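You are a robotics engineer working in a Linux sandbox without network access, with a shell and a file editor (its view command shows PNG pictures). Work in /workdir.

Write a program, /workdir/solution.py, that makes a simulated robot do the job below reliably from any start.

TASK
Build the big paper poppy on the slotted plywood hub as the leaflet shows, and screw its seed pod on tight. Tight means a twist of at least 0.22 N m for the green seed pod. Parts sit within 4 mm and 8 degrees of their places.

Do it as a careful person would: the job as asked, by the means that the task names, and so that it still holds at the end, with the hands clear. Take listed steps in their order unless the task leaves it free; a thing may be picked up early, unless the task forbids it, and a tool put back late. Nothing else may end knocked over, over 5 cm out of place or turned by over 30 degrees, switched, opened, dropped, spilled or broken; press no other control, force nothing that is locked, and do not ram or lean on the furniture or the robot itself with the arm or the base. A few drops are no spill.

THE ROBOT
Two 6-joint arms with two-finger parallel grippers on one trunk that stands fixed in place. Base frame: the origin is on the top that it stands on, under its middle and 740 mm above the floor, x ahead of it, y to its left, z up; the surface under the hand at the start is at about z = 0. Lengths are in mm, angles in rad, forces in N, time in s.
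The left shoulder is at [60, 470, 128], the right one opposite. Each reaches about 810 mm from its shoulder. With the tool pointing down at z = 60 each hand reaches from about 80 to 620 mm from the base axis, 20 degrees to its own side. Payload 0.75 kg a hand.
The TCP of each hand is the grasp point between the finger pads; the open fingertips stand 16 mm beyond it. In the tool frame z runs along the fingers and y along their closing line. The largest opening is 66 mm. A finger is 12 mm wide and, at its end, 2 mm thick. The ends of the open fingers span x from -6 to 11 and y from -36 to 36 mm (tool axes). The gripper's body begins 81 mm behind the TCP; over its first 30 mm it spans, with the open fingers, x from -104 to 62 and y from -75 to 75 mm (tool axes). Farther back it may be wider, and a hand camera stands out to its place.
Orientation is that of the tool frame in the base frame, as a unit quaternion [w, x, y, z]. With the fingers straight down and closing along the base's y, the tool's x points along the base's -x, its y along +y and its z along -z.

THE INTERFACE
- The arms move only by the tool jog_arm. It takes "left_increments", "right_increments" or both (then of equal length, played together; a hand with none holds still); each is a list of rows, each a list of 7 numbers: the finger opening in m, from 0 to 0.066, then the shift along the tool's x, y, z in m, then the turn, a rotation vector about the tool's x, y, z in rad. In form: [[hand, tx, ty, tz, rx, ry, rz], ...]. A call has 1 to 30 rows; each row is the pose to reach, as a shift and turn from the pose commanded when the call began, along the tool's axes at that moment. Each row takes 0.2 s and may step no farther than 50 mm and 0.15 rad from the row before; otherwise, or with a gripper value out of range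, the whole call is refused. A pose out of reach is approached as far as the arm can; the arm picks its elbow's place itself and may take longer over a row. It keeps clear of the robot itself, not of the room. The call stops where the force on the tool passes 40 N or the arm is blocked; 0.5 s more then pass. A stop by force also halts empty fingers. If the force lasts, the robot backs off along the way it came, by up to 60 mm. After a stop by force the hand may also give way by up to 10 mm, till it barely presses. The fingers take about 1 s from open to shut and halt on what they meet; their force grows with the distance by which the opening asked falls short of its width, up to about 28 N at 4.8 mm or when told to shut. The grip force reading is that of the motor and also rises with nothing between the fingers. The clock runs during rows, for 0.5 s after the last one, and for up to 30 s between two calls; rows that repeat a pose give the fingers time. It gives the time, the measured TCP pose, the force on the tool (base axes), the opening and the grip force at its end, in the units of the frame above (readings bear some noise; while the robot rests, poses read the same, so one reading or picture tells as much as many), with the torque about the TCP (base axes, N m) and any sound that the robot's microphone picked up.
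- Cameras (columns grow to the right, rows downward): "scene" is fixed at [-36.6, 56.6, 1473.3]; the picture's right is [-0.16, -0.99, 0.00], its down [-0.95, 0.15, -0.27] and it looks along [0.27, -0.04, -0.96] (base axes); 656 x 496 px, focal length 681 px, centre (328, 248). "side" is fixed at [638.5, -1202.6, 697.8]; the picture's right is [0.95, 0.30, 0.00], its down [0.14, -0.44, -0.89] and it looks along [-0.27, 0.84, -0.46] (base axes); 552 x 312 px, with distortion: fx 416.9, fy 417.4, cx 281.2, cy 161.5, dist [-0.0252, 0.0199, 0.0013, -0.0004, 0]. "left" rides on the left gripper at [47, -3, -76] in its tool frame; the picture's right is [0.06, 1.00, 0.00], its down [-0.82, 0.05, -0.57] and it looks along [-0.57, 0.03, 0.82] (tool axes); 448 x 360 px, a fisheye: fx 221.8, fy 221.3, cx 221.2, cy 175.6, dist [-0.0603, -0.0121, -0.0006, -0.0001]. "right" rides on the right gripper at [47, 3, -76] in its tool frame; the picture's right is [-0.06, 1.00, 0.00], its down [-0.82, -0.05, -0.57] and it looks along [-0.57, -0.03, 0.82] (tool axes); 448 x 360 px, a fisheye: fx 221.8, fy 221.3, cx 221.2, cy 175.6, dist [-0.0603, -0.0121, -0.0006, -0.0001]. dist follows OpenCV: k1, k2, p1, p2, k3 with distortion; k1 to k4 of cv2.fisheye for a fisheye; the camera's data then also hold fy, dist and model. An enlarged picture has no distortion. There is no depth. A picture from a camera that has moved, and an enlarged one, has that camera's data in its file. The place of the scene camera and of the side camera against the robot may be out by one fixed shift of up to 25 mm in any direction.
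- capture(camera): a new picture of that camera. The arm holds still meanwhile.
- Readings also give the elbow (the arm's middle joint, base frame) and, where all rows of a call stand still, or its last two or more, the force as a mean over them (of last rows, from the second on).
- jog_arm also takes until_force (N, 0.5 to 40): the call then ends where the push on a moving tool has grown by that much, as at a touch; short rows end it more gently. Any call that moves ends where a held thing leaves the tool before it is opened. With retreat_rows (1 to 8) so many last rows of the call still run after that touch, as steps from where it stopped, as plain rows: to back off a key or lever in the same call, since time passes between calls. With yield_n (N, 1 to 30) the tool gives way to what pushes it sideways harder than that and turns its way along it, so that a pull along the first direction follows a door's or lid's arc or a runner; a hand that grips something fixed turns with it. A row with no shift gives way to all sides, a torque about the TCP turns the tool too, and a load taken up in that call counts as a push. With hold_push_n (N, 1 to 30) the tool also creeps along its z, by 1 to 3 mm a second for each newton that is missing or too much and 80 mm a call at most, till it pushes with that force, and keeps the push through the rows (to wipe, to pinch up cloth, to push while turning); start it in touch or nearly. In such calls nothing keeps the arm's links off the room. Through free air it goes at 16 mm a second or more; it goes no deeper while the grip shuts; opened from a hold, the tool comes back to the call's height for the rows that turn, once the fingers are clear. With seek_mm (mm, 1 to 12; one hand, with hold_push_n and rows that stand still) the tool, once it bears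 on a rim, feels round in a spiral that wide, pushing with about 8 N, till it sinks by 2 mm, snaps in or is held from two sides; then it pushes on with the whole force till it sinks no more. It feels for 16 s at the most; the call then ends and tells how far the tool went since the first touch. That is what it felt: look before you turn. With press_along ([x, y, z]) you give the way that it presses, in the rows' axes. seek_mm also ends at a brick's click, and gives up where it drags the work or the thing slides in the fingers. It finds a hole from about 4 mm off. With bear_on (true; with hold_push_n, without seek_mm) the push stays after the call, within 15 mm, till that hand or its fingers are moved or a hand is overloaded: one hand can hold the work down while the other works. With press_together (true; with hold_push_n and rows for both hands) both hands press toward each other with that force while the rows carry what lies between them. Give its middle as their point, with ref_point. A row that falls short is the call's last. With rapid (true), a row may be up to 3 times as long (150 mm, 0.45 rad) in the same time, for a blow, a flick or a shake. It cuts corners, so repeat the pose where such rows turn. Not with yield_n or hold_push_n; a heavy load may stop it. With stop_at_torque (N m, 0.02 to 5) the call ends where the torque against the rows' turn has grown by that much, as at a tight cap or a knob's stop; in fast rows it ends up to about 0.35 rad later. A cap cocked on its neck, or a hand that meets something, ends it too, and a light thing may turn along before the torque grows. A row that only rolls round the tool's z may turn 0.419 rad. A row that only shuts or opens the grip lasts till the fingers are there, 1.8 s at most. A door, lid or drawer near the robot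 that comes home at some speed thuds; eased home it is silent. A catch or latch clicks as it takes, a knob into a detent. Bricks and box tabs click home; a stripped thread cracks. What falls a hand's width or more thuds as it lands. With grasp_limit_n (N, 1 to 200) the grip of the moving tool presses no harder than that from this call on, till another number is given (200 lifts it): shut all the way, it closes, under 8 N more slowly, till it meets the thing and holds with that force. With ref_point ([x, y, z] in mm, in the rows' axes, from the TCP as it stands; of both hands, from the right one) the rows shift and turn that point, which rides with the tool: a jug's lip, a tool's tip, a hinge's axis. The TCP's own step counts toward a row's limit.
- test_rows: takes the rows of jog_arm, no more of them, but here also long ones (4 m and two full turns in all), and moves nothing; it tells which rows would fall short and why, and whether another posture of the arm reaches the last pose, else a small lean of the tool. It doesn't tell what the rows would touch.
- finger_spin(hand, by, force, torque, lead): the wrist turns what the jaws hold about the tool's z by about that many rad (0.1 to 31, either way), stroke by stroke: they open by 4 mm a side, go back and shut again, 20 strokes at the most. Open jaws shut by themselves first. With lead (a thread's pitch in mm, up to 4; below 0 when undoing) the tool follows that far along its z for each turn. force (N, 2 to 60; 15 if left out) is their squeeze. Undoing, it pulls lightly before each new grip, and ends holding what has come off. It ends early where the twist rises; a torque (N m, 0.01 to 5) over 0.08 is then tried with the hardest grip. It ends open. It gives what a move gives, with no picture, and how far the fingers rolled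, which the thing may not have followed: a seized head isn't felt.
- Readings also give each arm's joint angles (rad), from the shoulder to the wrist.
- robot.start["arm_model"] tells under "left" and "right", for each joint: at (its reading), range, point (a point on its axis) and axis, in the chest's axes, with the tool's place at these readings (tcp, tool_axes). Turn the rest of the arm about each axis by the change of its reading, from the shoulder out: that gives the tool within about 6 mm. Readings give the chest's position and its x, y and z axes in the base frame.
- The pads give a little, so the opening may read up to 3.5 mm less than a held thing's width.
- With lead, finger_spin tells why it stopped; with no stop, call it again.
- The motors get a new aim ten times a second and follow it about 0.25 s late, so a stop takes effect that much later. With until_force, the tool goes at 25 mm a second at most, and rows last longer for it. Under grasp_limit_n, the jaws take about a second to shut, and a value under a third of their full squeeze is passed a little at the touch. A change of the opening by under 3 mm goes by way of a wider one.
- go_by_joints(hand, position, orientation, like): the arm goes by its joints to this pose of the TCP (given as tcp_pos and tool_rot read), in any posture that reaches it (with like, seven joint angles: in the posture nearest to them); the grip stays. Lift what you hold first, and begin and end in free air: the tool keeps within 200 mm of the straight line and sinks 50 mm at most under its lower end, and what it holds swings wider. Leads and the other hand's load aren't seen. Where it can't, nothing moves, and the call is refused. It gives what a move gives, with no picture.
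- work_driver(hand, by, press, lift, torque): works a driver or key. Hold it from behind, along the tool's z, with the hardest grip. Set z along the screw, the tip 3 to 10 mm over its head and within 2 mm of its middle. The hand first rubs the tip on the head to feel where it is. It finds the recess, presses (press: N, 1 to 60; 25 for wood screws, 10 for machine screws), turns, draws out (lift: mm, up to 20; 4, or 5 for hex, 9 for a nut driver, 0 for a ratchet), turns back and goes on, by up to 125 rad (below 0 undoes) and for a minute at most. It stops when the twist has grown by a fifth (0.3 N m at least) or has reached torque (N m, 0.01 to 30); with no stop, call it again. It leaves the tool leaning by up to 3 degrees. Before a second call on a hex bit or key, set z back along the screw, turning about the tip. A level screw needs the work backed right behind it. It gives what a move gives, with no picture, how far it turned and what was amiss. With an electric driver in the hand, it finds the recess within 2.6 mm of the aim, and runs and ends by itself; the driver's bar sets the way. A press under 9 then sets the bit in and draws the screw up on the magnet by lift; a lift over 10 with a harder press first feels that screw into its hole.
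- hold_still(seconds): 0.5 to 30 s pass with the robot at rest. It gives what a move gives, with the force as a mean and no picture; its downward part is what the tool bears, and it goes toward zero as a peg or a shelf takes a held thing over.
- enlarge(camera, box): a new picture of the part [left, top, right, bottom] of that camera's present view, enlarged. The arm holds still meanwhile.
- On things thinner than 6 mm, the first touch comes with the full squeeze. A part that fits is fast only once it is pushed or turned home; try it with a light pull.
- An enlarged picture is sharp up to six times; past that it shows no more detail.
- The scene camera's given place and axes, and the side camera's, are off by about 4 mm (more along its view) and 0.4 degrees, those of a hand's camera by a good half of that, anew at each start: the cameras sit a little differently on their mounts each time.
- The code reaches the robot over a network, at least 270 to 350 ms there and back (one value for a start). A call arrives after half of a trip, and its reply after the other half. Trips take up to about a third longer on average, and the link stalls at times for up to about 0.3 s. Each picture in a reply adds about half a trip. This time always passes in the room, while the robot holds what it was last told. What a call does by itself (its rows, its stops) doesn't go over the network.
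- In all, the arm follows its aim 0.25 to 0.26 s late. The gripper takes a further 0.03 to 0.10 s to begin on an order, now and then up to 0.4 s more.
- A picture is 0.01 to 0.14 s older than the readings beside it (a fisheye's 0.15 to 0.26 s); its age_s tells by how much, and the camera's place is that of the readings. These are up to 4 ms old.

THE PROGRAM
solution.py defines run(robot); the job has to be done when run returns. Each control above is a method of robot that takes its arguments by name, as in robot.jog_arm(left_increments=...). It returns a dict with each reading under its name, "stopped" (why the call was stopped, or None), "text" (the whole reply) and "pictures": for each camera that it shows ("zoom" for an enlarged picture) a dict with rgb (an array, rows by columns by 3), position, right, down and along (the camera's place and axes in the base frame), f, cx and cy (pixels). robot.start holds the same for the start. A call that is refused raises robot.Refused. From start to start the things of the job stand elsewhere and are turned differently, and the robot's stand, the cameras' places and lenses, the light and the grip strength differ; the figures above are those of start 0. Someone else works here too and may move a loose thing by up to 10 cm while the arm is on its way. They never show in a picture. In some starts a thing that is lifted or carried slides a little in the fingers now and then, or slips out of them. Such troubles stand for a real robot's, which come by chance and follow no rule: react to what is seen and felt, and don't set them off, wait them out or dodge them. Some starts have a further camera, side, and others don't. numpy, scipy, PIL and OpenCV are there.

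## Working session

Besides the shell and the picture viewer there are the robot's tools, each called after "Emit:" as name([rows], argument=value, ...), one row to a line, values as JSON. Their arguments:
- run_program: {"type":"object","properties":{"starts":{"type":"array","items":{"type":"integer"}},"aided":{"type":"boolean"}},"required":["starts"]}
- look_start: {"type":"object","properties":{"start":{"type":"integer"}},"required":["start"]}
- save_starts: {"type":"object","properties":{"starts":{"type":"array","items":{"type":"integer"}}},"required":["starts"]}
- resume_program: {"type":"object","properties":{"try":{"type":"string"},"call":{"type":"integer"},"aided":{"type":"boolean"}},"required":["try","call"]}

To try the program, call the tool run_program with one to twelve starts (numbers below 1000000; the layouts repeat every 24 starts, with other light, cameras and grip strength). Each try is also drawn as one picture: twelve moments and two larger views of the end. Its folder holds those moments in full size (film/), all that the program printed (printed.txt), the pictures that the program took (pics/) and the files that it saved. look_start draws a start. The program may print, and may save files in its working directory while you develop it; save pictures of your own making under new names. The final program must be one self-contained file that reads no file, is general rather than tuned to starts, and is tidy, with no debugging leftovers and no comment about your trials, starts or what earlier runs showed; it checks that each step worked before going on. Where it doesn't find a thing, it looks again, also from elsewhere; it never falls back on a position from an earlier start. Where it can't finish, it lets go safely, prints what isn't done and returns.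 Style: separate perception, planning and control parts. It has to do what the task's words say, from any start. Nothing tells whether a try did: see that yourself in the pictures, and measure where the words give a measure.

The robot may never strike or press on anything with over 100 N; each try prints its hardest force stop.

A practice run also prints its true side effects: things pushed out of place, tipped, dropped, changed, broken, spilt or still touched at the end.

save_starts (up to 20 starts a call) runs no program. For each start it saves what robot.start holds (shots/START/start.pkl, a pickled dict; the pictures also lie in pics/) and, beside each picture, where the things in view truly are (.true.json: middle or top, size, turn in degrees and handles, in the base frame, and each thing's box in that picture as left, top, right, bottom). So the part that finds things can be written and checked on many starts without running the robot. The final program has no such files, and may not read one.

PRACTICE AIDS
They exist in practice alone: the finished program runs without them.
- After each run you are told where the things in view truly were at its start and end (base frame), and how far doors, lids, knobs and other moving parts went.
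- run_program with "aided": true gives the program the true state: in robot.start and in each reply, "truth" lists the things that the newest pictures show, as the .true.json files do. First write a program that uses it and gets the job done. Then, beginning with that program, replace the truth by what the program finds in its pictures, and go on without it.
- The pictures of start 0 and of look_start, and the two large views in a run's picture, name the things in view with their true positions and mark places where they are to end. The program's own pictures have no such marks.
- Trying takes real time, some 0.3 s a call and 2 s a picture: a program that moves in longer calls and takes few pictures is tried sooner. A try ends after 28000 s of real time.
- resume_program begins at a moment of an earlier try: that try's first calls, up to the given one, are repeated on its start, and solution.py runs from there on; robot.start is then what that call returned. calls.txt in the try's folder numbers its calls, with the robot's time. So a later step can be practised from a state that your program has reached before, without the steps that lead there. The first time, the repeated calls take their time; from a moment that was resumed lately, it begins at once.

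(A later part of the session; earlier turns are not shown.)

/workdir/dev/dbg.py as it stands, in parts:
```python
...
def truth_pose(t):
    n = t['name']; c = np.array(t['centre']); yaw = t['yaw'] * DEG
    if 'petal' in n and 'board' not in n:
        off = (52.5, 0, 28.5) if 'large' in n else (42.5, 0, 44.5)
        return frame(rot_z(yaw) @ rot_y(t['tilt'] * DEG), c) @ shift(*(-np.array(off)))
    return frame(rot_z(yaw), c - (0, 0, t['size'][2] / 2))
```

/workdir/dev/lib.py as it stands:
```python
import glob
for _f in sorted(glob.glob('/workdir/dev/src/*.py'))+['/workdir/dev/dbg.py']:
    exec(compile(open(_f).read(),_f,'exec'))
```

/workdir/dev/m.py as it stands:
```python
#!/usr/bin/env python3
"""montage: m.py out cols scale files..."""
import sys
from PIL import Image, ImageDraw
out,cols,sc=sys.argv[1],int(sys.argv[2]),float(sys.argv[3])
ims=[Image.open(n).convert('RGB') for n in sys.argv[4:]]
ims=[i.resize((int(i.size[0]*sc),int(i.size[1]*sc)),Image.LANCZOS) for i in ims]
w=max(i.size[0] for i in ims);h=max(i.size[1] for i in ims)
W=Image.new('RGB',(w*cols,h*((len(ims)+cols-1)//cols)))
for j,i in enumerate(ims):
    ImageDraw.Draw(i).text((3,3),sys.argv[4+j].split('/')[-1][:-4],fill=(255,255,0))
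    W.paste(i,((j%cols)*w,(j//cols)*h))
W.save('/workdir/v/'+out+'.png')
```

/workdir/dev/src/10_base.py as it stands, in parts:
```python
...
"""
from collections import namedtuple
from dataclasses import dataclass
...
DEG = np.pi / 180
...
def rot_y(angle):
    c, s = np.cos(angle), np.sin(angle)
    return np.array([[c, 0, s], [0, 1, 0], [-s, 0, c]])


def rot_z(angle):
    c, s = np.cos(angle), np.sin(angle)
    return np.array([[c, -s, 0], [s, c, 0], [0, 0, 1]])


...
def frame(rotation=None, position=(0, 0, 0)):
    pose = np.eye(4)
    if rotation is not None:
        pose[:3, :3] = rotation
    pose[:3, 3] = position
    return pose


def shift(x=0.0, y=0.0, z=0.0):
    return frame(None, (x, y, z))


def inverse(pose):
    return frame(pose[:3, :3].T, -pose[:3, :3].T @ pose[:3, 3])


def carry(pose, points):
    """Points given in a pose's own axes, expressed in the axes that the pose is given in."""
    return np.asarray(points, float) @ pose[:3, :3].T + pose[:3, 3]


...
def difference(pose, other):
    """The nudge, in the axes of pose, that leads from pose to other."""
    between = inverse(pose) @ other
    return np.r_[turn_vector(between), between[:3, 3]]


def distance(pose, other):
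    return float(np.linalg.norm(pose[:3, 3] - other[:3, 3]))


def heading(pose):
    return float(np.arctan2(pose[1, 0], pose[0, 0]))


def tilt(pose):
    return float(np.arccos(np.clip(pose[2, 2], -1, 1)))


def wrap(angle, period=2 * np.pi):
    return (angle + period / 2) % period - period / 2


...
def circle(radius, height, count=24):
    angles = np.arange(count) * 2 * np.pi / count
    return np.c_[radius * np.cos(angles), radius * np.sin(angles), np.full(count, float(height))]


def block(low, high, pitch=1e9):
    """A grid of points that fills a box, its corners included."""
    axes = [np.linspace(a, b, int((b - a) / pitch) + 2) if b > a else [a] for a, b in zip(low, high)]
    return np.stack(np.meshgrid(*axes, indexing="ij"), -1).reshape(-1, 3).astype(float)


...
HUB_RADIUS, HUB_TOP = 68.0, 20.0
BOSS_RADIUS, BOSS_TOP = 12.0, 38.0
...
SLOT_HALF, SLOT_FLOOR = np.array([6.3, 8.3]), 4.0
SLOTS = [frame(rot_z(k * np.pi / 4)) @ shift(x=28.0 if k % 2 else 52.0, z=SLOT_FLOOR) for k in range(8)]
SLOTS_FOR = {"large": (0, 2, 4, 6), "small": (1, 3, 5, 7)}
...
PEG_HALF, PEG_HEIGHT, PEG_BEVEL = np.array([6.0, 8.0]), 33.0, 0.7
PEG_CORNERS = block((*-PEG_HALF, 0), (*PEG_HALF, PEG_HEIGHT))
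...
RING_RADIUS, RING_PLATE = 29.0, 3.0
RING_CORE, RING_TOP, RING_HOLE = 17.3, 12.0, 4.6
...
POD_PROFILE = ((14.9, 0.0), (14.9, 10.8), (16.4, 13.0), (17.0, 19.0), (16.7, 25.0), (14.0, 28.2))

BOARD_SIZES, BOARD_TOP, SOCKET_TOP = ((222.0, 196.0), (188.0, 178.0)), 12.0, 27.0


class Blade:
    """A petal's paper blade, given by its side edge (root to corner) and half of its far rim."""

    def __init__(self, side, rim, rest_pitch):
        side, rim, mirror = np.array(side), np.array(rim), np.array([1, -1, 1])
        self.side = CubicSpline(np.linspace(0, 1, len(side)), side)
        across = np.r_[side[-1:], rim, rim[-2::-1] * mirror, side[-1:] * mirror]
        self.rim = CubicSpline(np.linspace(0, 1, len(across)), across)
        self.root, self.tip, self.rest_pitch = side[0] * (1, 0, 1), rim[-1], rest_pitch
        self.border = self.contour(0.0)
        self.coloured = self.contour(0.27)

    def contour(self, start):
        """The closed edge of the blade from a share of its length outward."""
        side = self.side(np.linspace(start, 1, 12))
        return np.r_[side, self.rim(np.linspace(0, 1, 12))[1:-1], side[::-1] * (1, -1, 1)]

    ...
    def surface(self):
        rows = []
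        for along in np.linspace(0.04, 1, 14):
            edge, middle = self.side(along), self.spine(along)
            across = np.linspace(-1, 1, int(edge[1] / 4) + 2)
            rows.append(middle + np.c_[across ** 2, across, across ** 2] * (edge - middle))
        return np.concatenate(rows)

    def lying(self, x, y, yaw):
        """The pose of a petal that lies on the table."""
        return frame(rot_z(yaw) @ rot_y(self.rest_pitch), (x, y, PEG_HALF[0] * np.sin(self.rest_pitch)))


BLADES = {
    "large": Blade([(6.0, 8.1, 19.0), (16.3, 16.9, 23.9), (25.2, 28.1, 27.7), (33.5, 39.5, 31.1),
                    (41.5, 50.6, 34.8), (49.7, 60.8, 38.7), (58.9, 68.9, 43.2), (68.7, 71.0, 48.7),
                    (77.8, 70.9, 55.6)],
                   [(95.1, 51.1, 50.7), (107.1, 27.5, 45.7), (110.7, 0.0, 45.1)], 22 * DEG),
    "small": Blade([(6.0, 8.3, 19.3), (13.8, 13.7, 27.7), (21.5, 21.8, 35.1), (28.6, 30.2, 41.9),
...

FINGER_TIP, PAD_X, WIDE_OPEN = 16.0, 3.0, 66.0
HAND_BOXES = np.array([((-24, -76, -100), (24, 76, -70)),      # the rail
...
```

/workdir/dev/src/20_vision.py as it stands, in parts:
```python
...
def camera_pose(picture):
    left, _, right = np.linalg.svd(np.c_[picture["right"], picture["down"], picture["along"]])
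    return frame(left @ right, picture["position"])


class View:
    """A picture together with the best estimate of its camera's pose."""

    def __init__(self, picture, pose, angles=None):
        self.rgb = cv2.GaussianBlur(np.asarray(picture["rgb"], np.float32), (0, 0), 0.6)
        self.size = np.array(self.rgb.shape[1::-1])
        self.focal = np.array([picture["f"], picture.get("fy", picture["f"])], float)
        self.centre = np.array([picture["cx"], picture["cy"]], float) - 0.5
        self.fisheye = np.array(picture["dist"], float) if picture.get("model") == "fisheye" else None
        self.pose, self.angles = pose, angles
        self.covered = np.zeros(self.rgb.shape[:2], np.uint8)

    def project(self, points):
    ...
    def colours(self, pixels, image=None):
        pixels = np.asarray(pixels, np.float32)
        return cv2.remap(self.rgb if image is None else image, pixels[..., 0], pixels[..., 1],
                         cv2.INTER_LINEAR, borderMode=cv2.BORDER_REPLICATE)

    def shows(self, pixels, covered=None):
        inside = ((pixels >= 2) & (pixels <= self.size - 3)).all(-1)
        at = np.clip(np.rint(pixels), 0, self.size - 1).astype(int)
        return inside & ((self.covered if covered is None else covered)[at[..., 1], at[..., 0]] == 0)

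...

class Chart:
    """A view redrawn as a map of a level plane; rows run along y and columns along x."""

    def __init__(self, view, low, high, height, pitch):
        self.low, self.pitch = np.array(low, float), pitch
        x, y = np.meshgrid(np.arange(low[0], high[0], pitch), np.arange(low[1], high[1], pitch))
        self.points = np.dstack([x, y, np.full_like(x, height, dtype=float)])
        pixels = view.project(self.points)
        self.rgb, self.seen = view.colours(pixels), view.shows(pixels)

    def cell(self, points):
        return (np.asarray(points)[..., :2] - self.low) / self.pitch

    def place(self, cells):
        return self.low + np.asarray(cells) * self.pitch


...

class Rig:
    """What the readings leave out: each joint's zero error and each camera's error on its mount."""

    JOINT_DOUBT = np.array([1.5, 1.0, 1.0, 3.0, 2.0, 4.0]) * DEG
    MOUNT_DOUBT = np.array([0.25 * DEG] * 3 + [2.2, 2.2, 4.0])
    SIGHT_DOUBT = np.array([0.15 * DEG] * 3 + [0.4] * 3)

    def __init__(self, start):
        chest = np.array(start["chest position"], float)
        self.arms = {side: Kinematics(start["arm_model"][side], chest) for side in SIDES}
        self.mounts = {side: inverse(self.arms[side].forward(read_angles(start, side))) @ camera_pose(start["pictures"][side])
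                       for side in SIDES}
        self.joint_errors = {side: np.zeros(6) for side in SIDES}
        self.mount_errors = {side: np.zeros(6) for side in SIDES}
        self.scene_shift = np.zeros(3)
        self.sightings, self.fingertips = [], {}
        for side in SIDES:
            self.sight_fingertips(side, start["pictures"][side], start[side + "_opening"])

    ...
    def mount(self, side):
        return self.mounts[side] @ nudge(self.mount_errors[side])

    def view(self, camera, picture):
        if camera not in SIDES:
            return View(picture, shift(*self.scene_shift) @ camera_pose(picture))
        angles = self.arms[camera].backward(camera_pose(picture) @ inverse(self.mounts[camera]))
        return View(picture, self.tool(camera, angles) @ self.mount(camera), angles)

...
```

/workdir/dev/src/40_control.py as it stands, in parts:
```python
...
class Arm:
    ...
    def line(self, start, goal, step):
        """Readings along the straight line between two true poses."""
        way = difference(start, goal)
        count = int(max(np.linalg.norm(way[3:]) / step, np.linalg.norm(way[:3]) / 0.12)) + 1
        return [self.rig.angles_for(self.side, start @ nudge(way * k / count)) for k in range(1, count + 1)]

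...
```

View /workdir/v/a.png

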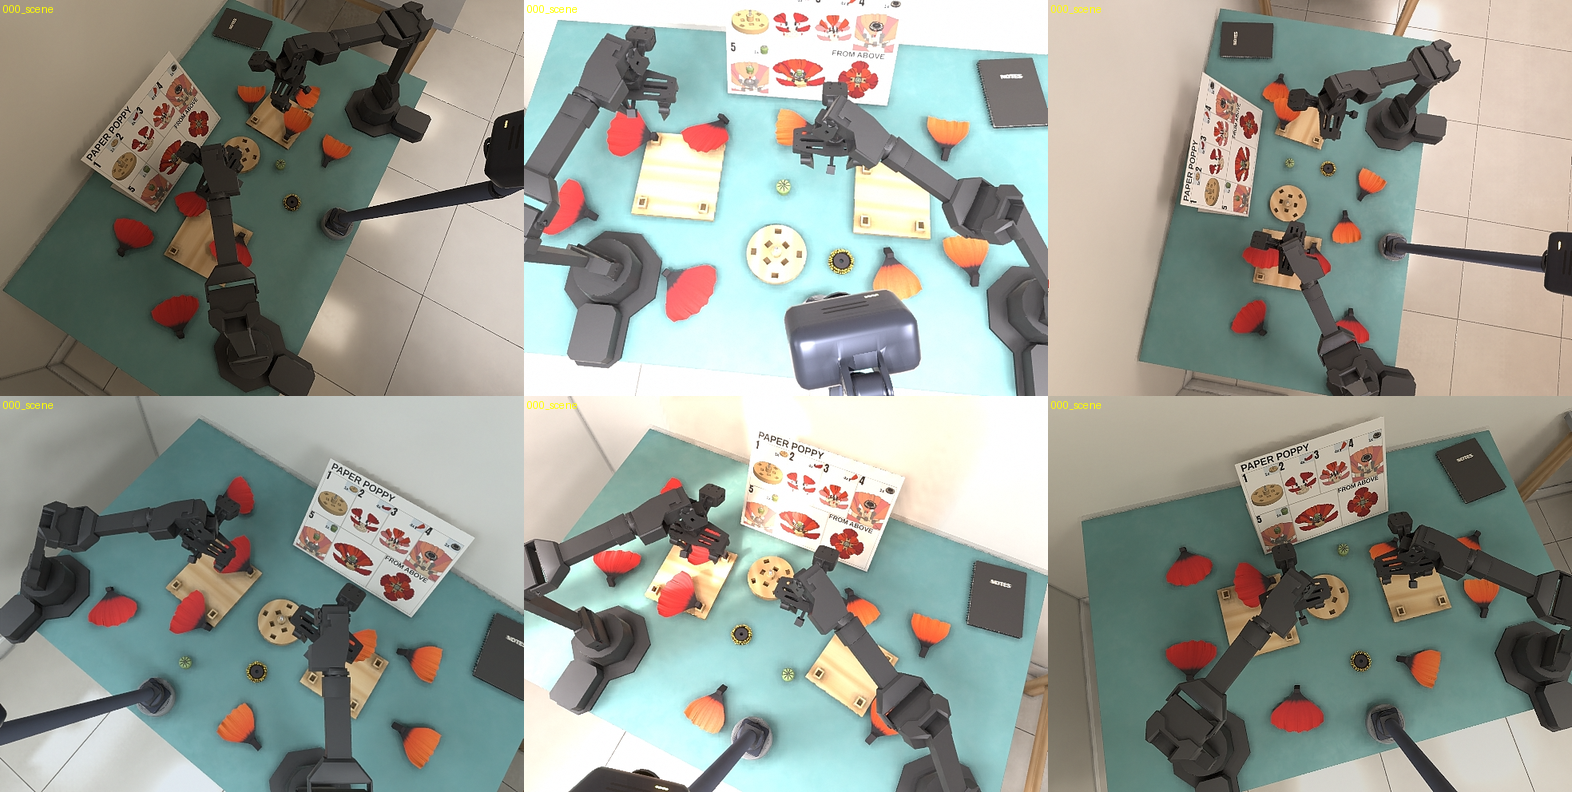

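```bash
cd /workdir/dev; python3 - <<'EOF'
s=open('src/20_vision.py').read()
a=s.index('class Chart:'); b=s.index('class Rig:')
rig=s[b:]; s=s[:a].rstrip()+'\n'
open('src/20_vision.py','w').write(s)
open('src/26_rig.py','w').write('\n\n'+rig)
s=open('src/10_base.py').read()
old=s[s.index('BOARD_SIZES, BOARD_TOP'):s.index('class Blade:')]
new='''# A petal board's frame lies in the middle of its underside; it has a socket at each corner.
BOARD_HALVES, BOARD_TOP = ((111.0, 98.0), (94.0, 89.0)), 12.0
SOCKET_INSET, SOCKET_HALF, SOCKET_TOP, SOCKET_PITCH = 25.0, 14.0, 27.0, 5 * DEG

# The leaflet's frame lies in the middle of its lower edge, with x toward its back.
LEAFLET_HALF, LEAFLET_HEIGHT, LEAFLET_LEAN = 210.0, 265.0, 27 * DEG
POLE_RADIUS, POLE_FOOT, ARM_FOOT = 22.0, 50.0, 112.0


'''
s=s.replace(old,new)
s=s.replace('''def block(low''','''def drum(radius, low, high, count=24):
    return np.r_[circle(radius, low, count), circle(radius, high, count)]


def rectangle(half_x, half_y, height=0.0):
    return np.array([(half_x, half_y, height), (-half_x, half_y, height),
                     (-half_x, -half_y, height), (half_x, -half_y, height)])


def block(low''')
s=s.replace('''        self.coloured = self.contour(0.27)
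''','''        self.coloured = self.contour(0.27)
        self.middle = self.coloured.mean(0)
''')
s=s.replace('''    def lying(self, x, y, yaw):
        """The pose of a petal that lies on the table."""
        return frame(rot_z(yaw) @ rot_y(self.rest_pitch), (x, y, PEG_HALF[0] * np.sin(self.rest_pitch)))
''','''    def lying(self, yaw):
        """The pose of a petal that lies on the table with its peg at the origin."""
        return frame(rot_z(yaw) @ rot_y(self.rest_pitch), (0, 0, PEG_HALF[0] * np.sin(self.rest_pitch)))
''')
s=s.replace('''FINGER_TIP, PAD_X, WIDE_OPEN =''','''
@dataclass(eq=False)
class Part:
    """A thing of the job: a "large" or "small" petal, the "ring", the "pod" or the "hub"."""
    kind: str
    pose: np.ndarray


@dataclass(eq=False)
class Board:
    pose: np.ndarray
    half: tuple

    def sockets(self):
        return carry(self.pose, rectangle(*np.subtract(self.half, SOCKET_INSET), BOARD_TOP))


# The assembly: the kind and pose of what belongs in each place on the hub, in the leaflet's order.
PLACES = {**{slot: (kind, SLOTS[slot]) for kind, slots in SLOTS_FOR.items() for slot in slots},
          "ring": ("ring", shift(z=BOSS_TOP)), "pod": ("pod", shift(z=BOSS_TOP + RING_TOP))}

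FINGER_TIP, PAD_X, WIDE_OPEN =''')
open('src/10_base.py','w').write(s)
EOF
cat > src/24_search.py <<'EOF'


# What a pixel shows ...
UNKNOWN, TABLE, PALE, CRIMSON, SCARLET, ORANGE, BLACK, LIME, BROWN = range(9)
# ... and how well that agrees with each shade that a part's figure is drawn in.
AGREEMENT = {name: np.array(row, np.float32) for name, row in {
    "large": (0, -1.5, -1.5, 1.0, 1.0, -0.3, 0, 0, 0),
    "small": (0, -1.5, -1.0, -0.3, 1.0, 1.0, 0, 0, 0),
    "black": (0, -1.5, -1.5, -0.2, -0.2, -0.5, 1.0, -1.0, 0),
    "wood": (0, -1.5, 1.0, 0, 0, 0, 0, 0, 0),
    "slot": (0, -3.0, -4.0, 0, 0, 0, 4.0, 0, 4.0),
    "anthers": (0, -1.0, 0, -1.0, -1.0, -0.5, 0.2, 0.5, 1.0),
    "green": (0, -0.7, -0.3, -1.0, -1.0, -1.0, -0.3, 1.0, 0),
    "card": (0, -1.5, 0, 0, 0, 0, 0, 0, 0),
    "table": (0, 1.0, -0.5, 0, 0, 0, 0, 0, 0),
    "halo": (0, 0.3, 0, -0.2, -0.2, -0.2, -0.2, -0.2, 0)}.items()}
SHADES = list(AGREEMENT)
PLAIN_COLOURS = np.array([(150, 190, 190)] * 3 + [(200, 40, 30)] * 3 + [(40, 40, 40), (150, 200, 90), (150, 190, 190)], np.float32)

Patch = namedtuple("Patch", "points shade convex")
Match = namedtuple("Match", "score pose clash")


def hue_saturation_value(rgb):
    hue, saturation, value = cv2.split(cv2.cvtColor(np.ascontiguousarray(rgb, np.float32) / 255, cv2.COLOR_RGB2HSV))
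    return (hue + 60) % 360 - 60, saturation, value


def table_brightness(picture):
    hue, saturation, value = hue_saturation_value(picture["rgb"])
    table = (hue > 125) & (hue < 215) & (saturation > 0.12) & (value > 0.2)
    return float(np.median(value[table])) if table.sum() > 200 else 0.65


def classify(rgb, brightness, spot=0):
    """The material at each pixel; warm patches up to spot pixels wide that are darker than all round are brown."""
    hue, saturation, value = hue_saturation_value(rgb)
    value = value / brightness
    paper = (hue > -25) & (value > 0.45) & (((hue < 21) & (saturation > 0.45)) | ((hue < 33) & (saturation > 0.55) & (value > 1)))
    warm = (hue > 15) & (hue < 66) & (saturation > 0.25)
    sunken = value < 0.8 * cv2.morphologyEx(value, cv2.MORPH_CLOSE, np.ones((spot, spot), np.uint8)) if spot else False
    rules = ((TABLE, (hue > 125) & (hue < 215) & (saturation > 0.12) & (value > 0.35)),
             (BROWN, warm & sunken & (value > 0.3)),
             (CRIMSON, paper & (hue < 4.5)), (SCARLET, paper & (hue < 8)), (ORANGE, paper),
             (LIME, (hue >= 66) & (hue <= 125) & (saturation > 0.15) & (value > 0.45)),
             (BROWN, warm & (value > 0.4) & (value < 0.75)),
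             (BLACK, value < 0.62))
    return np.select([mask for _, mask in rules], [material for material, _ in rules], PALE).astype(np.uint8)


def plain(view):
    """The view in flat colours, without shadows or grain for an outline to catch on."""
    flat = copy.copy(view)
    flat.rgb = cv2.GaussianBlur(PLAIN_COLOURS[classify(view.rgb, view.brightness)], (0, 0), 1.0)
    return flat


def petal_figure(kind):
    blade = BLADES[kind]
    return [Patch(blade.border, "black", False), Patch(blade.coloured, kind, False), Patch(PEG_CORNERS, "black", True)]


FIGURES = {"large": petal_figure("large"), "small": petal_figure("small"),
           "ring": [Patch(drum(RING_RADIUS, 0, 8), "anthers", True), Patch(circle(RING_CORE, RING_TOP), "black", True)],
           "pod": [Patch(np.concatenate([circle(*ring) for ring in POD_PROFILE]), "green", True)]}


def flower_figure(fitted):
    """The hub with what has been fitted to it."""
    figure = [Patch(drum(HUB_RADIUS, 0, HUB_TOP, 36), "wood", True)]
    figure += [Patch(carry(slot, rectangle(*SLOT_HALF, HUB_TOP - SLOT_FLOOR)), "slot", True) for slot in SLOTS]
    figure += [Patch(drum(BOSS_RADIUS, HUB_TOP, BOSS_TOP), "wood", True)]
    return figure + [patch._replace(points=carry(pose, patch.points))
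                     for place, (kind, pose) in PLACES.items() if place in fitted for patch in FIGURES[kind]]


def leaflet_face(top=LEAFLET_HEIGHT, half=LEAFLET_HALF):
    return np.array([(z * np.tan(LEAFLET_LEAN), y, z) for y, z in ((half, 0), (half, top), (-half, top), (-half, 0))])


class Chart:
    """A view redrawn as a map of the materials on a level plane; rows run along y and columns along x."""

    def __init__(self, view, low, high, height=10.0, pitch=2.0):
        self.eye, self.low, self.height, self.pitch = view.pose[:3, 3], np.array(low, float), height, pitch
        x, y = np.meshgrid(np.arange(low[0], high[0], pitch), np.arange(low[1], high[1], pitch))
        pixels = view.project(np.dstack([x, y, np.full_like(x, height, dtype=float)]))
        self.material = classify(view.colours(pixels), view.brightness, int(28 / pitch)) * view.shows(pixels)

    @classmethod
    def around(cls, view, point, radius, height=10.0):
        return cls(view, point[:2] - radius, point[:2] + radius, height)

    def cells(self, points):
        """Where points in space appear on the chart."""
        rays = points - self.eye
        reach = (self.height - self.eye[2]) / np.minimum(rays[:, 2:], -20.0)
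        return (self.eye[:2] + reach * rays[:, :2] - self.low) / self.pitch

    def point(self, cell, height):
        """The point at some height that appears in a cell."""
        ray = np.r_[self.low + np.multiply(cell, self.pitch), self.height] - self.eye
        return self.eye + ray * (height - self.eye[2]) / ray[2]

    def polygons(self, figure, pose):
        for patch in figure:
            corners = np.rint(self.cells(carry(pose, patch.points)) * 8).astype(np.int32)
            yield cv2.convexHull(corners)[:, 0] if patch.convex else corners

    def erase(self, figure, pose, margin=5.0):
        """Take a figure that is accounted for off the chart."""
        for polygon in self.polygons(figure, pose):
            cv2.fillPoly(self.material, [polygon], UNKNOWN, shift=3)
            cv2.polylines(self.material, [polygon], True, UNKNOWN, int(2 * margin / self.pitch), shift=3)

    def match(self, figure, pose, reach):
        """Shift a figure by up to reach mm to where it agrees best; a score of 1 is full agreement."""
        polygons = list(self.polygons(figure, pose))
        halo, play = int(8 / self.pitch), int(reach / self.pitch)
        corner = np.concatenate(polygons).min(0) // 8 - halo
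        size = np.concatenate(polygons).max(0) // 8 + halo + 2 - corner
        drawing = np.full(size[::-1], 255, np.uint8)
        for polygon, patch in zip(polygons, figure):
            cv2.fillPoly(drawing, [(polygon - 8 * corner).astype(np.int32)], SHADES.index(patch.shade), shift=3)
        near = cv2.erode(drawing, cv2.getStructuringElement(cv2.MORPH_ELLIPSE, (2 * halo + 1,) * 2)) < 255
        drawing[near & (drawing == 255)] = SHADES.index("halo")
        window = cv2.warpAffine(self.material, np.c_[np.eye(2), play - corner], tuple(map(int, size + 2 * play)),
                                flags=cv2.INTER_NEAREST, borderValue=UNKNOWN)
        layers = [(AGREEMENT[SHADES[k]], (drawing == k).astype(np.float32)) for k in np.unique(drawing)[:-1]]
        full = sum(weights.max() * mask.sum() for weights, mask in layers)
        scores = sum(cv2.matchTemplate(weights[window], mask, cv2.TM_CCORR) for weights, mask in layers)
        ramp = np.abs(np.arange(-play, play + 1)) * 1e-6 * full
        _, top, _, (column, row) = cv2.minMaxLoc(scores - ramp - ramp[:, None])
        under = window[row:row + size[1], column:column + size[0]]
        clash = -sum((np.minimum(weights, 0)[under] * mask).sum() for weights, mask in layers)
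        nearness = (self.eye[2] - carry(pose, figure[0].points)[:, 2].mean()) / (self.eye[2] - self.height)
        return Match(top / full, shift(*(np.array([column, row]) - play) * self.pitch * nearness) @ pose, clash / full)

    def search(self, figure, poses, reach, turns=(0,)):
        """The best match among some poses, refined by small turns about the figure's middle."""
        best = max((self.match(figure, pose, reach) for pose in poses), key=lambda match: match.score)
        middle = shift(*carry(best.pose, figure[0].points.mean(0)))
        return max((self.match(figure, middle @ frame(rot_z(turn * DEG)) @ inverse(middle) @ best.pose, min(reach, 20 + reach / 10))
                    for turn in turns), key=lambda match: match.score)


def headings(point, span, step):
    return [frame(rot_z(yaw * DEG), point) for yaw in np.arange(-span / 2, span / 2, step)]


def search_leaflet(chart):
    front = rectangle(40, LEAFLET_HALF + 50) + (-40, 0, 0)
    figure = [Patch(np.r_[front, leaflet_face(120, LEAFLET_HALF + 50)], "table", True), Patch(leaflet_face(160), "card", True)]
    return chart.search(figure, headings((550, 0, 0), 60, 5), 300, range(-3, 4))


def search_boards(chart):
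    boards = []
    for half in BOARD_HALVES:
        figure = [Patch(rectangle(half[0] + 15, half[1] + 15), "table", True), Patch(rectangle(*half, BOARD_TOP), "wood", True)]
        match = chart.search(figure, headings((300, 0, 0), 180, 10), 600, range(-6, 7, 2))
        if match.score > 0.25:
            boards.append(Board(match.pose, half))
            chart.erase(figure[1:], match.pose)
    return boards


def search_flower(chart, fitted, point, reach):
    alike = all((slot in fitted) == ((slot + 2) % 8 in fitted) for slot in range(8))
    return chart.search(flower_figure(fitted), headings((*point[:2], 0), 90 if alike else 360, 7.5), reach, (-4, -2, 0, 2, 4))


def search_petals(chart, kinds):
    """The petals of these kinds on a chart, the plainest first."""
    found, tried = [], np.zeros_like(chart.material)
    for _ in range(16):
        paper = np.isin(chart.material, (CRIMSON, SCARLET, ORANGE)) & (tried == 0)
        _, depth, _, cell = cv2.minMaxLoc(cv2.distanceTransform(paper.astype(np.uint8), cv2.DIST_L2, 3))
        if depth * chart.pitch < 10:
            break
        matches = {}
        for kind in kinds:
            blade = BLADES[kind]
            poses = [pose for yaw in np.arange(0, 360, 15) * DEG
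                     for pose in (blade.lying(yaw), frame(rot_z(yaw) @ rot_y(SOCKET_PITCH), (0, 0, BOARD_TOP)))]
            middles = [carry(pose, blade.middle) for pose in poses]
            poses = [shift(*(chart.point(cell, middle[2]) - middle)) @ pose for pose, middle in zip(poses, middles)]
            matches[kind] = chart.search(FIGURES[kind], poses, 44, (-9, -6, -3, 0, 3, 6, 9))
        kind = max(matches, key=lambda kind: matches[kind].score * np.ptp(BLADES[kind].border[:, 1]))
        if matches[kind].score > 0.3:
            found.append((kind, matches[kind]))
            chart.erase(FIGURES[kind], matches[kind].pose)
        cv2.circle(tried, cell, int(depth), 1, -1)
    return sorted(found, key=lambda item: -item[1].score)
EOF
python3 - <<'EOF'
s=open('/workdir/dev/src/10_base.py').read()
s=s.replace("from collections import namedtuple","import copy\nfrom collections import namedtuple")
open('/workdir/dev/src/10_base.py','w').write(s)
s=open('/workdir/dev/src/20_vision.py').read()
s=s.replace("def __init__(self, picture, pose, angles=None):","def __init__(self, picture, pose, brightness=0.65, angles=None):").replace("self.pose, self.angles = pose, angles","self.pose, self.brightness, self.angles = pose, brightness, angles")
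open('/workdir/dev/src/20_vision.py','w').write(s)
s=open('/workdir/dev/src/26_rig.py').read()
s=s.replace("return View(picture, shift(*self.scene_shift) @ camera_pose(picture))","return View(picture, shift(*self.scene_shift) @ camera_pose(picture), self.brightness[camera])").replace("self.mount(camera), angles)","self.mount(camera), self.brightness[camera], angles)")
s=s.replace("        self.scene_shift = np.zeros(3)\n","        self.scene_shift = np.zeros(3)\n        self.brightness = {camera: table_brightness(picture) for camera, picture in start[\"pictures\"].items()}\n")
open('/workdir/dev/src/26_rig.py','w').write(s)
EOF
cat >> dbg.py <<'EOF'
CH_COL=np.array([(90,90,120),(60,150,140),(240,230,200),(200,0,40),(255,60,0),(255,150,0),(0,0,0),(120,255,0),(130,90,30)],'u1')
def chart_image(material,chart,items):
    im=CH_COL[material].copy()
    for fig,pose in items:
        for p in chart.polygons(fig,pose): cv2.polylines(im,[p],True,(255,0,255),1,shift=3)
    return np.ascontiguousarray(im.transpose(1,0,2)[::-1,::-1])
EOF
cat > t1.py <<'EOF'
exec(open('/workdir/dev/lib.py').read())
import sys
T=pickle.load(open('truth.pkl','rb'))
for n in map(int,sys.argv[1:]):
    st=pickle.load(open(f'/workdir/shots/{n}/start.pkl','rb'));p=st['pictures']['scene'];v=View(p,camera_pose(p),table_brightness(p))
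    t0=time.time();c=Chart(v,(-100,-760),(760,760));m0=c.material.copy();items=[]
    lf=search_leaflet(Chart(v,(200,-560),(900,560),0,4));F=[Patch(leaflet_face(),'card',True)];c.erase(F,lf.pose);items.append((F,lf.pose))
    t1=time.time();c2=copy.copy(c);c2.material=c.material.copy();B=search_boards(c2)
    for b in B: items.append(([Patch(rectangle(*b.half,12),'wood',True)],b.pose));
    t2=time.time();h=search_flower(c2,(),np.array([300,0]),400);items.append((flower_figure(()),h.pose));c.erase(flower_figure(()),h.pose)
    t3=time.time();ps=search_petals(c,('large','small'));items+=[(FIGURES[k],m.pose) for k,m in ps]
    t4=time.time();rp={k:c.search(FIGURES[k],[shift(300,0)],600) for k in('ring','pod')};items+=[(FIGURES[k],m.pose) for k,m in rp.items()]
    tr=T[n]
    def err(kind,pose):
        c=[truth_pose(t) for t in tr if kind in t['name'] and 'board' not in t['name']];b=min(c,key=lambda q:distance(q,pose));d=pose[:3,3]-b[:3,3]
        return '%d,%d'%tuple(d[:2])+(' y%d t%d'%(wrap(heading(pose)-heading(b),np.pi/2 if kind=='hub' else 2*np.pi)/DEG,(tilt(pose)-tilt(b))/DEG) if kind not in('ring','pod') else '')
    L=[t for t in tr if t['name']=='leaflet'][0];Lp=truth_pose(L)@frame(rot_z(np.pi/2))
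    print(n,'leaf %.2f'%lf.score,difference(Lp,lf.pose)[[2,3,4]].round(2),'boards',[ '%d,%d'%tuple(min((b.pose[:2,3]-t['centre'][:2] for t in tr if 'board' in t['name']),key=np.linalg.norm)) for b in B],'hub %.2f'%h.score,err('hub',h.pose),*['%s %.2f %s'%(k,m.score,err(k,m.pose)) for k,m in rp.items()],'t',np.diff([t0,t1,t2,t3,t4]).round(1))
    print('   ',' | '.join('%s %.2f %s'%(k[0],m.score,err(k,m.pose)) for k,m in ps))
    Image.fromarray(chart_image(m0,c,items)).save(f'/tmp/ch{n}.png')
EOF
python3 t1.py 0 6 16 19 7 9; python3 m.py a 2 1 /tmp/ch{0,6,16,19,7,9}.png
```

```text
0 leaf 0.78 [  0.   -77.22   0.98] boards ['22,-2', '-11,-12'] hub 0.72 11,-4 y-2 t0 ring 0.41 131,33 pod 0.82 8,-2 t [0.1 0.7 0.1 1.8]
    l 0.89 14,0 y0 t0 | s 0.88 10,-4 y1 t0 | s 0.87 11,-7 y0 t0 | s 0.84 9,-2 y0 t0 | l 0.82 20,-3 y0 t17 | s 0.52 16,-5 y0 t0 | l 0.35 17,-2 y0 t0
6 leaf 0.65 [  0.   -92.11   9.47] boards ['21,4', '4,9'] hub 0.62 5,4 y2 t0 ring 0.61 474,-566 pod 0.71 3,5 t [0.1 0.8 0.1 2.3]
    l 0.85 4,14 y0 t0 | l 0.85 -1,13 y0 t0 | s 0.83 2,3 y0 t0 | s 0.74 -7,72 y-27 t0 | s 0.73 7,7 y0 t0 | s 0.71 7,7 y2 t0 | l 0.53 12,17 y16 t-23
16 leaf 0.69 [  0.   -81.96  -2.82] boards ['1,2', '-4,-5'] hub 0.68 3,2 y1 t0 ring 0.67 5,-2 pod 0.80 6,0 t [0.1 0.7 0.1 1.5]
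    l 0.79 -8,-7 y1 t-17 | s 0.67 7,-4 y2 t0 | l 0.67 17,12 y-3 t17 | l 0.66 3,10 y-1 t0 | s 0.49 115,12 y147 t-36 | s 0.44 -25,-5 y-18 t0 | l 0.39 -5,3 y5 t-18
19 leaf 0.76 [ -0.   -78.8   -1.57] boards ['-10,9', '3,0'] hub 0.69 10,3 y0 t0 ring 0.70 6,3 pod 0.92 6,0 t [0.1 0.7 0.1 2.6]
    s 0.84 10,-7 y0 t0 | l 0.84 6,8 y-2 t0 | l 0.71 11,9 y-3 t17 | s 0.62 -113,-42 y124 t0 | l 0.40 -115,-54 y170 t-17
7 leaf 0.73 [ -0.02 -82.2   -0.8 ] boards ['22,-7', '-12,13'] hub 0.65 9,-1 y1 t0 ring 0.71 7,-1 pod 0.94 12,-1 t [0.1 0.8 0.1 1.8]
    l 0.91 10,5 y0 t0 | l 0.91 8,5 y0 t0 | l 0.89 5,0 y-2 t0 | s 0.88 5,-3 y0 t0 | l 0.82 21,1 y-2 t17 | s 0.82 8,-5 y0 t0 | s 0.47 -3,11 y2 t-23 | s 0.31 -104,78 y-139 t0
9 leaf 0.88 [ -0.02 -92.03  -4.56] boards ['-6,-3', '279,539'] hub 0.77 -3,-3 y-1 t0 ring 0.73 -5,0 pod 0.80 -5,1 t [0.1 0.7 0.1 1.8]
    s 0.86 -7,-9 y0 t0 | s 0.84 -1,-8 y-2 t0 | l 0.84 -8,-16 y1 t-17 | l 0.81 10,2 y11 t-5 | s 0.80 -6,14 y-2 t-36 | l 0.78 0,-6 y1 t0 | s 0.59 -1,-6 y-2 t0 | l 0.52 0,138 y-172 t0
```

View /workdir/v/a.png

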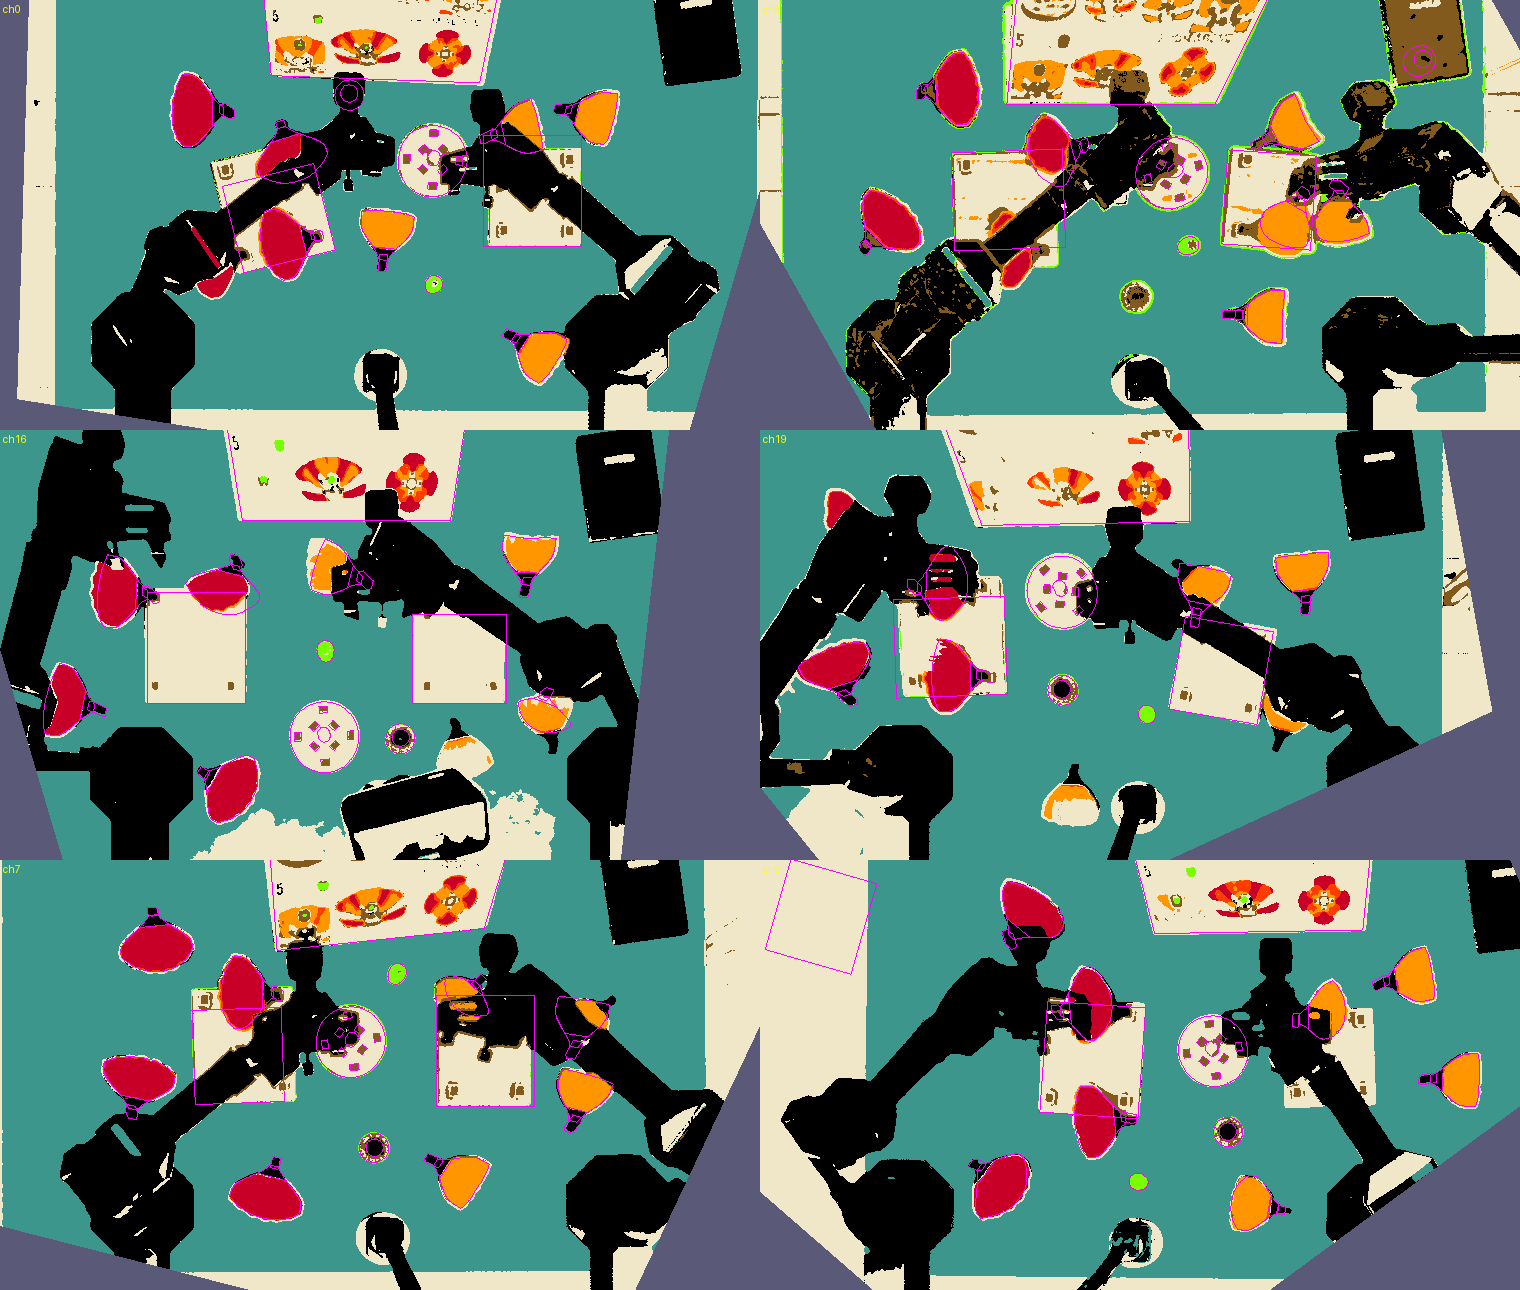

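```bash
cd /workdir/dev; cat > col2.py <<'EOF'
exec(open('/workdir/dev/lib.py').read())
T=pickle.load(open('truth.pkl','rb'))
im=np.full((900,1500,3),255,'u1')
for n in range(24):
    st=pickle.load(open(f'/workdir/shots/{n}/start.pkl','rb'));p=st['pictures']['scene'];v=View(p,camera_pose(p))
    h,s,val=hue_saturation_value(v.rgb);t=(h>125)&(h<215)&(s>.12)&(val>.2);gain=np.array([130,168,160])/np.median(v.rgb[t],0)
    for th in T[n]:
        nm=th['name'];pose=truth_pose(th)
        if 'board' in nm: pts=block((-50,-50,12),(50,50,12),8);col=(0,160,0)
        elif 'petal' in nm:
            b=BLADES['large' if 'large' in nm else 'small'];pts=b.surface();pts=pts[(pts[:,0]>35)];pts=b.middle+(pts-b.middle)*.75;col=(200,0,60) if 'large' in nm else (255,140,0)
        elif 'hub' in nm: pts=circle(55,20,60);col=(0,0,255)
        else: continue
        raw=v.colours(v.project(carry(pose,pts))[None]);hh,ss,vv=[x[0] for x in hue_saturation_value(raw*gain)];clip=raw[0,:,0]>248
        for a,b_,c,d in zip(hh,ss,vv,clip):
            if c>.45 and -15<a<80:
                x=int((a+15)*7.5)+750*int(d);y=int(890-b_*880);im[y:y+2,x:x+2]=col
for o in(0,750):
    for a in range(-10,80,10): x=int((a+15)*7.5)+o;cv2.line(im,(x,0),(x,900),(200,200,200));cv2.putText(im,str(a),(x,12),0,.4,(0,0,0))
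for b in np.arange(.1,1,.1): y=int(890-b*880);cv2.line(im,(0,y),(1500,y),(200,200,200));cv2.putText(im,'%.1f'%b,(0,y),0,.4,(0,0,0))
Image.fromarray(im).save('/workdir/v/a.png')
EOF
python3 col2.py
```

```text
(no output)
```

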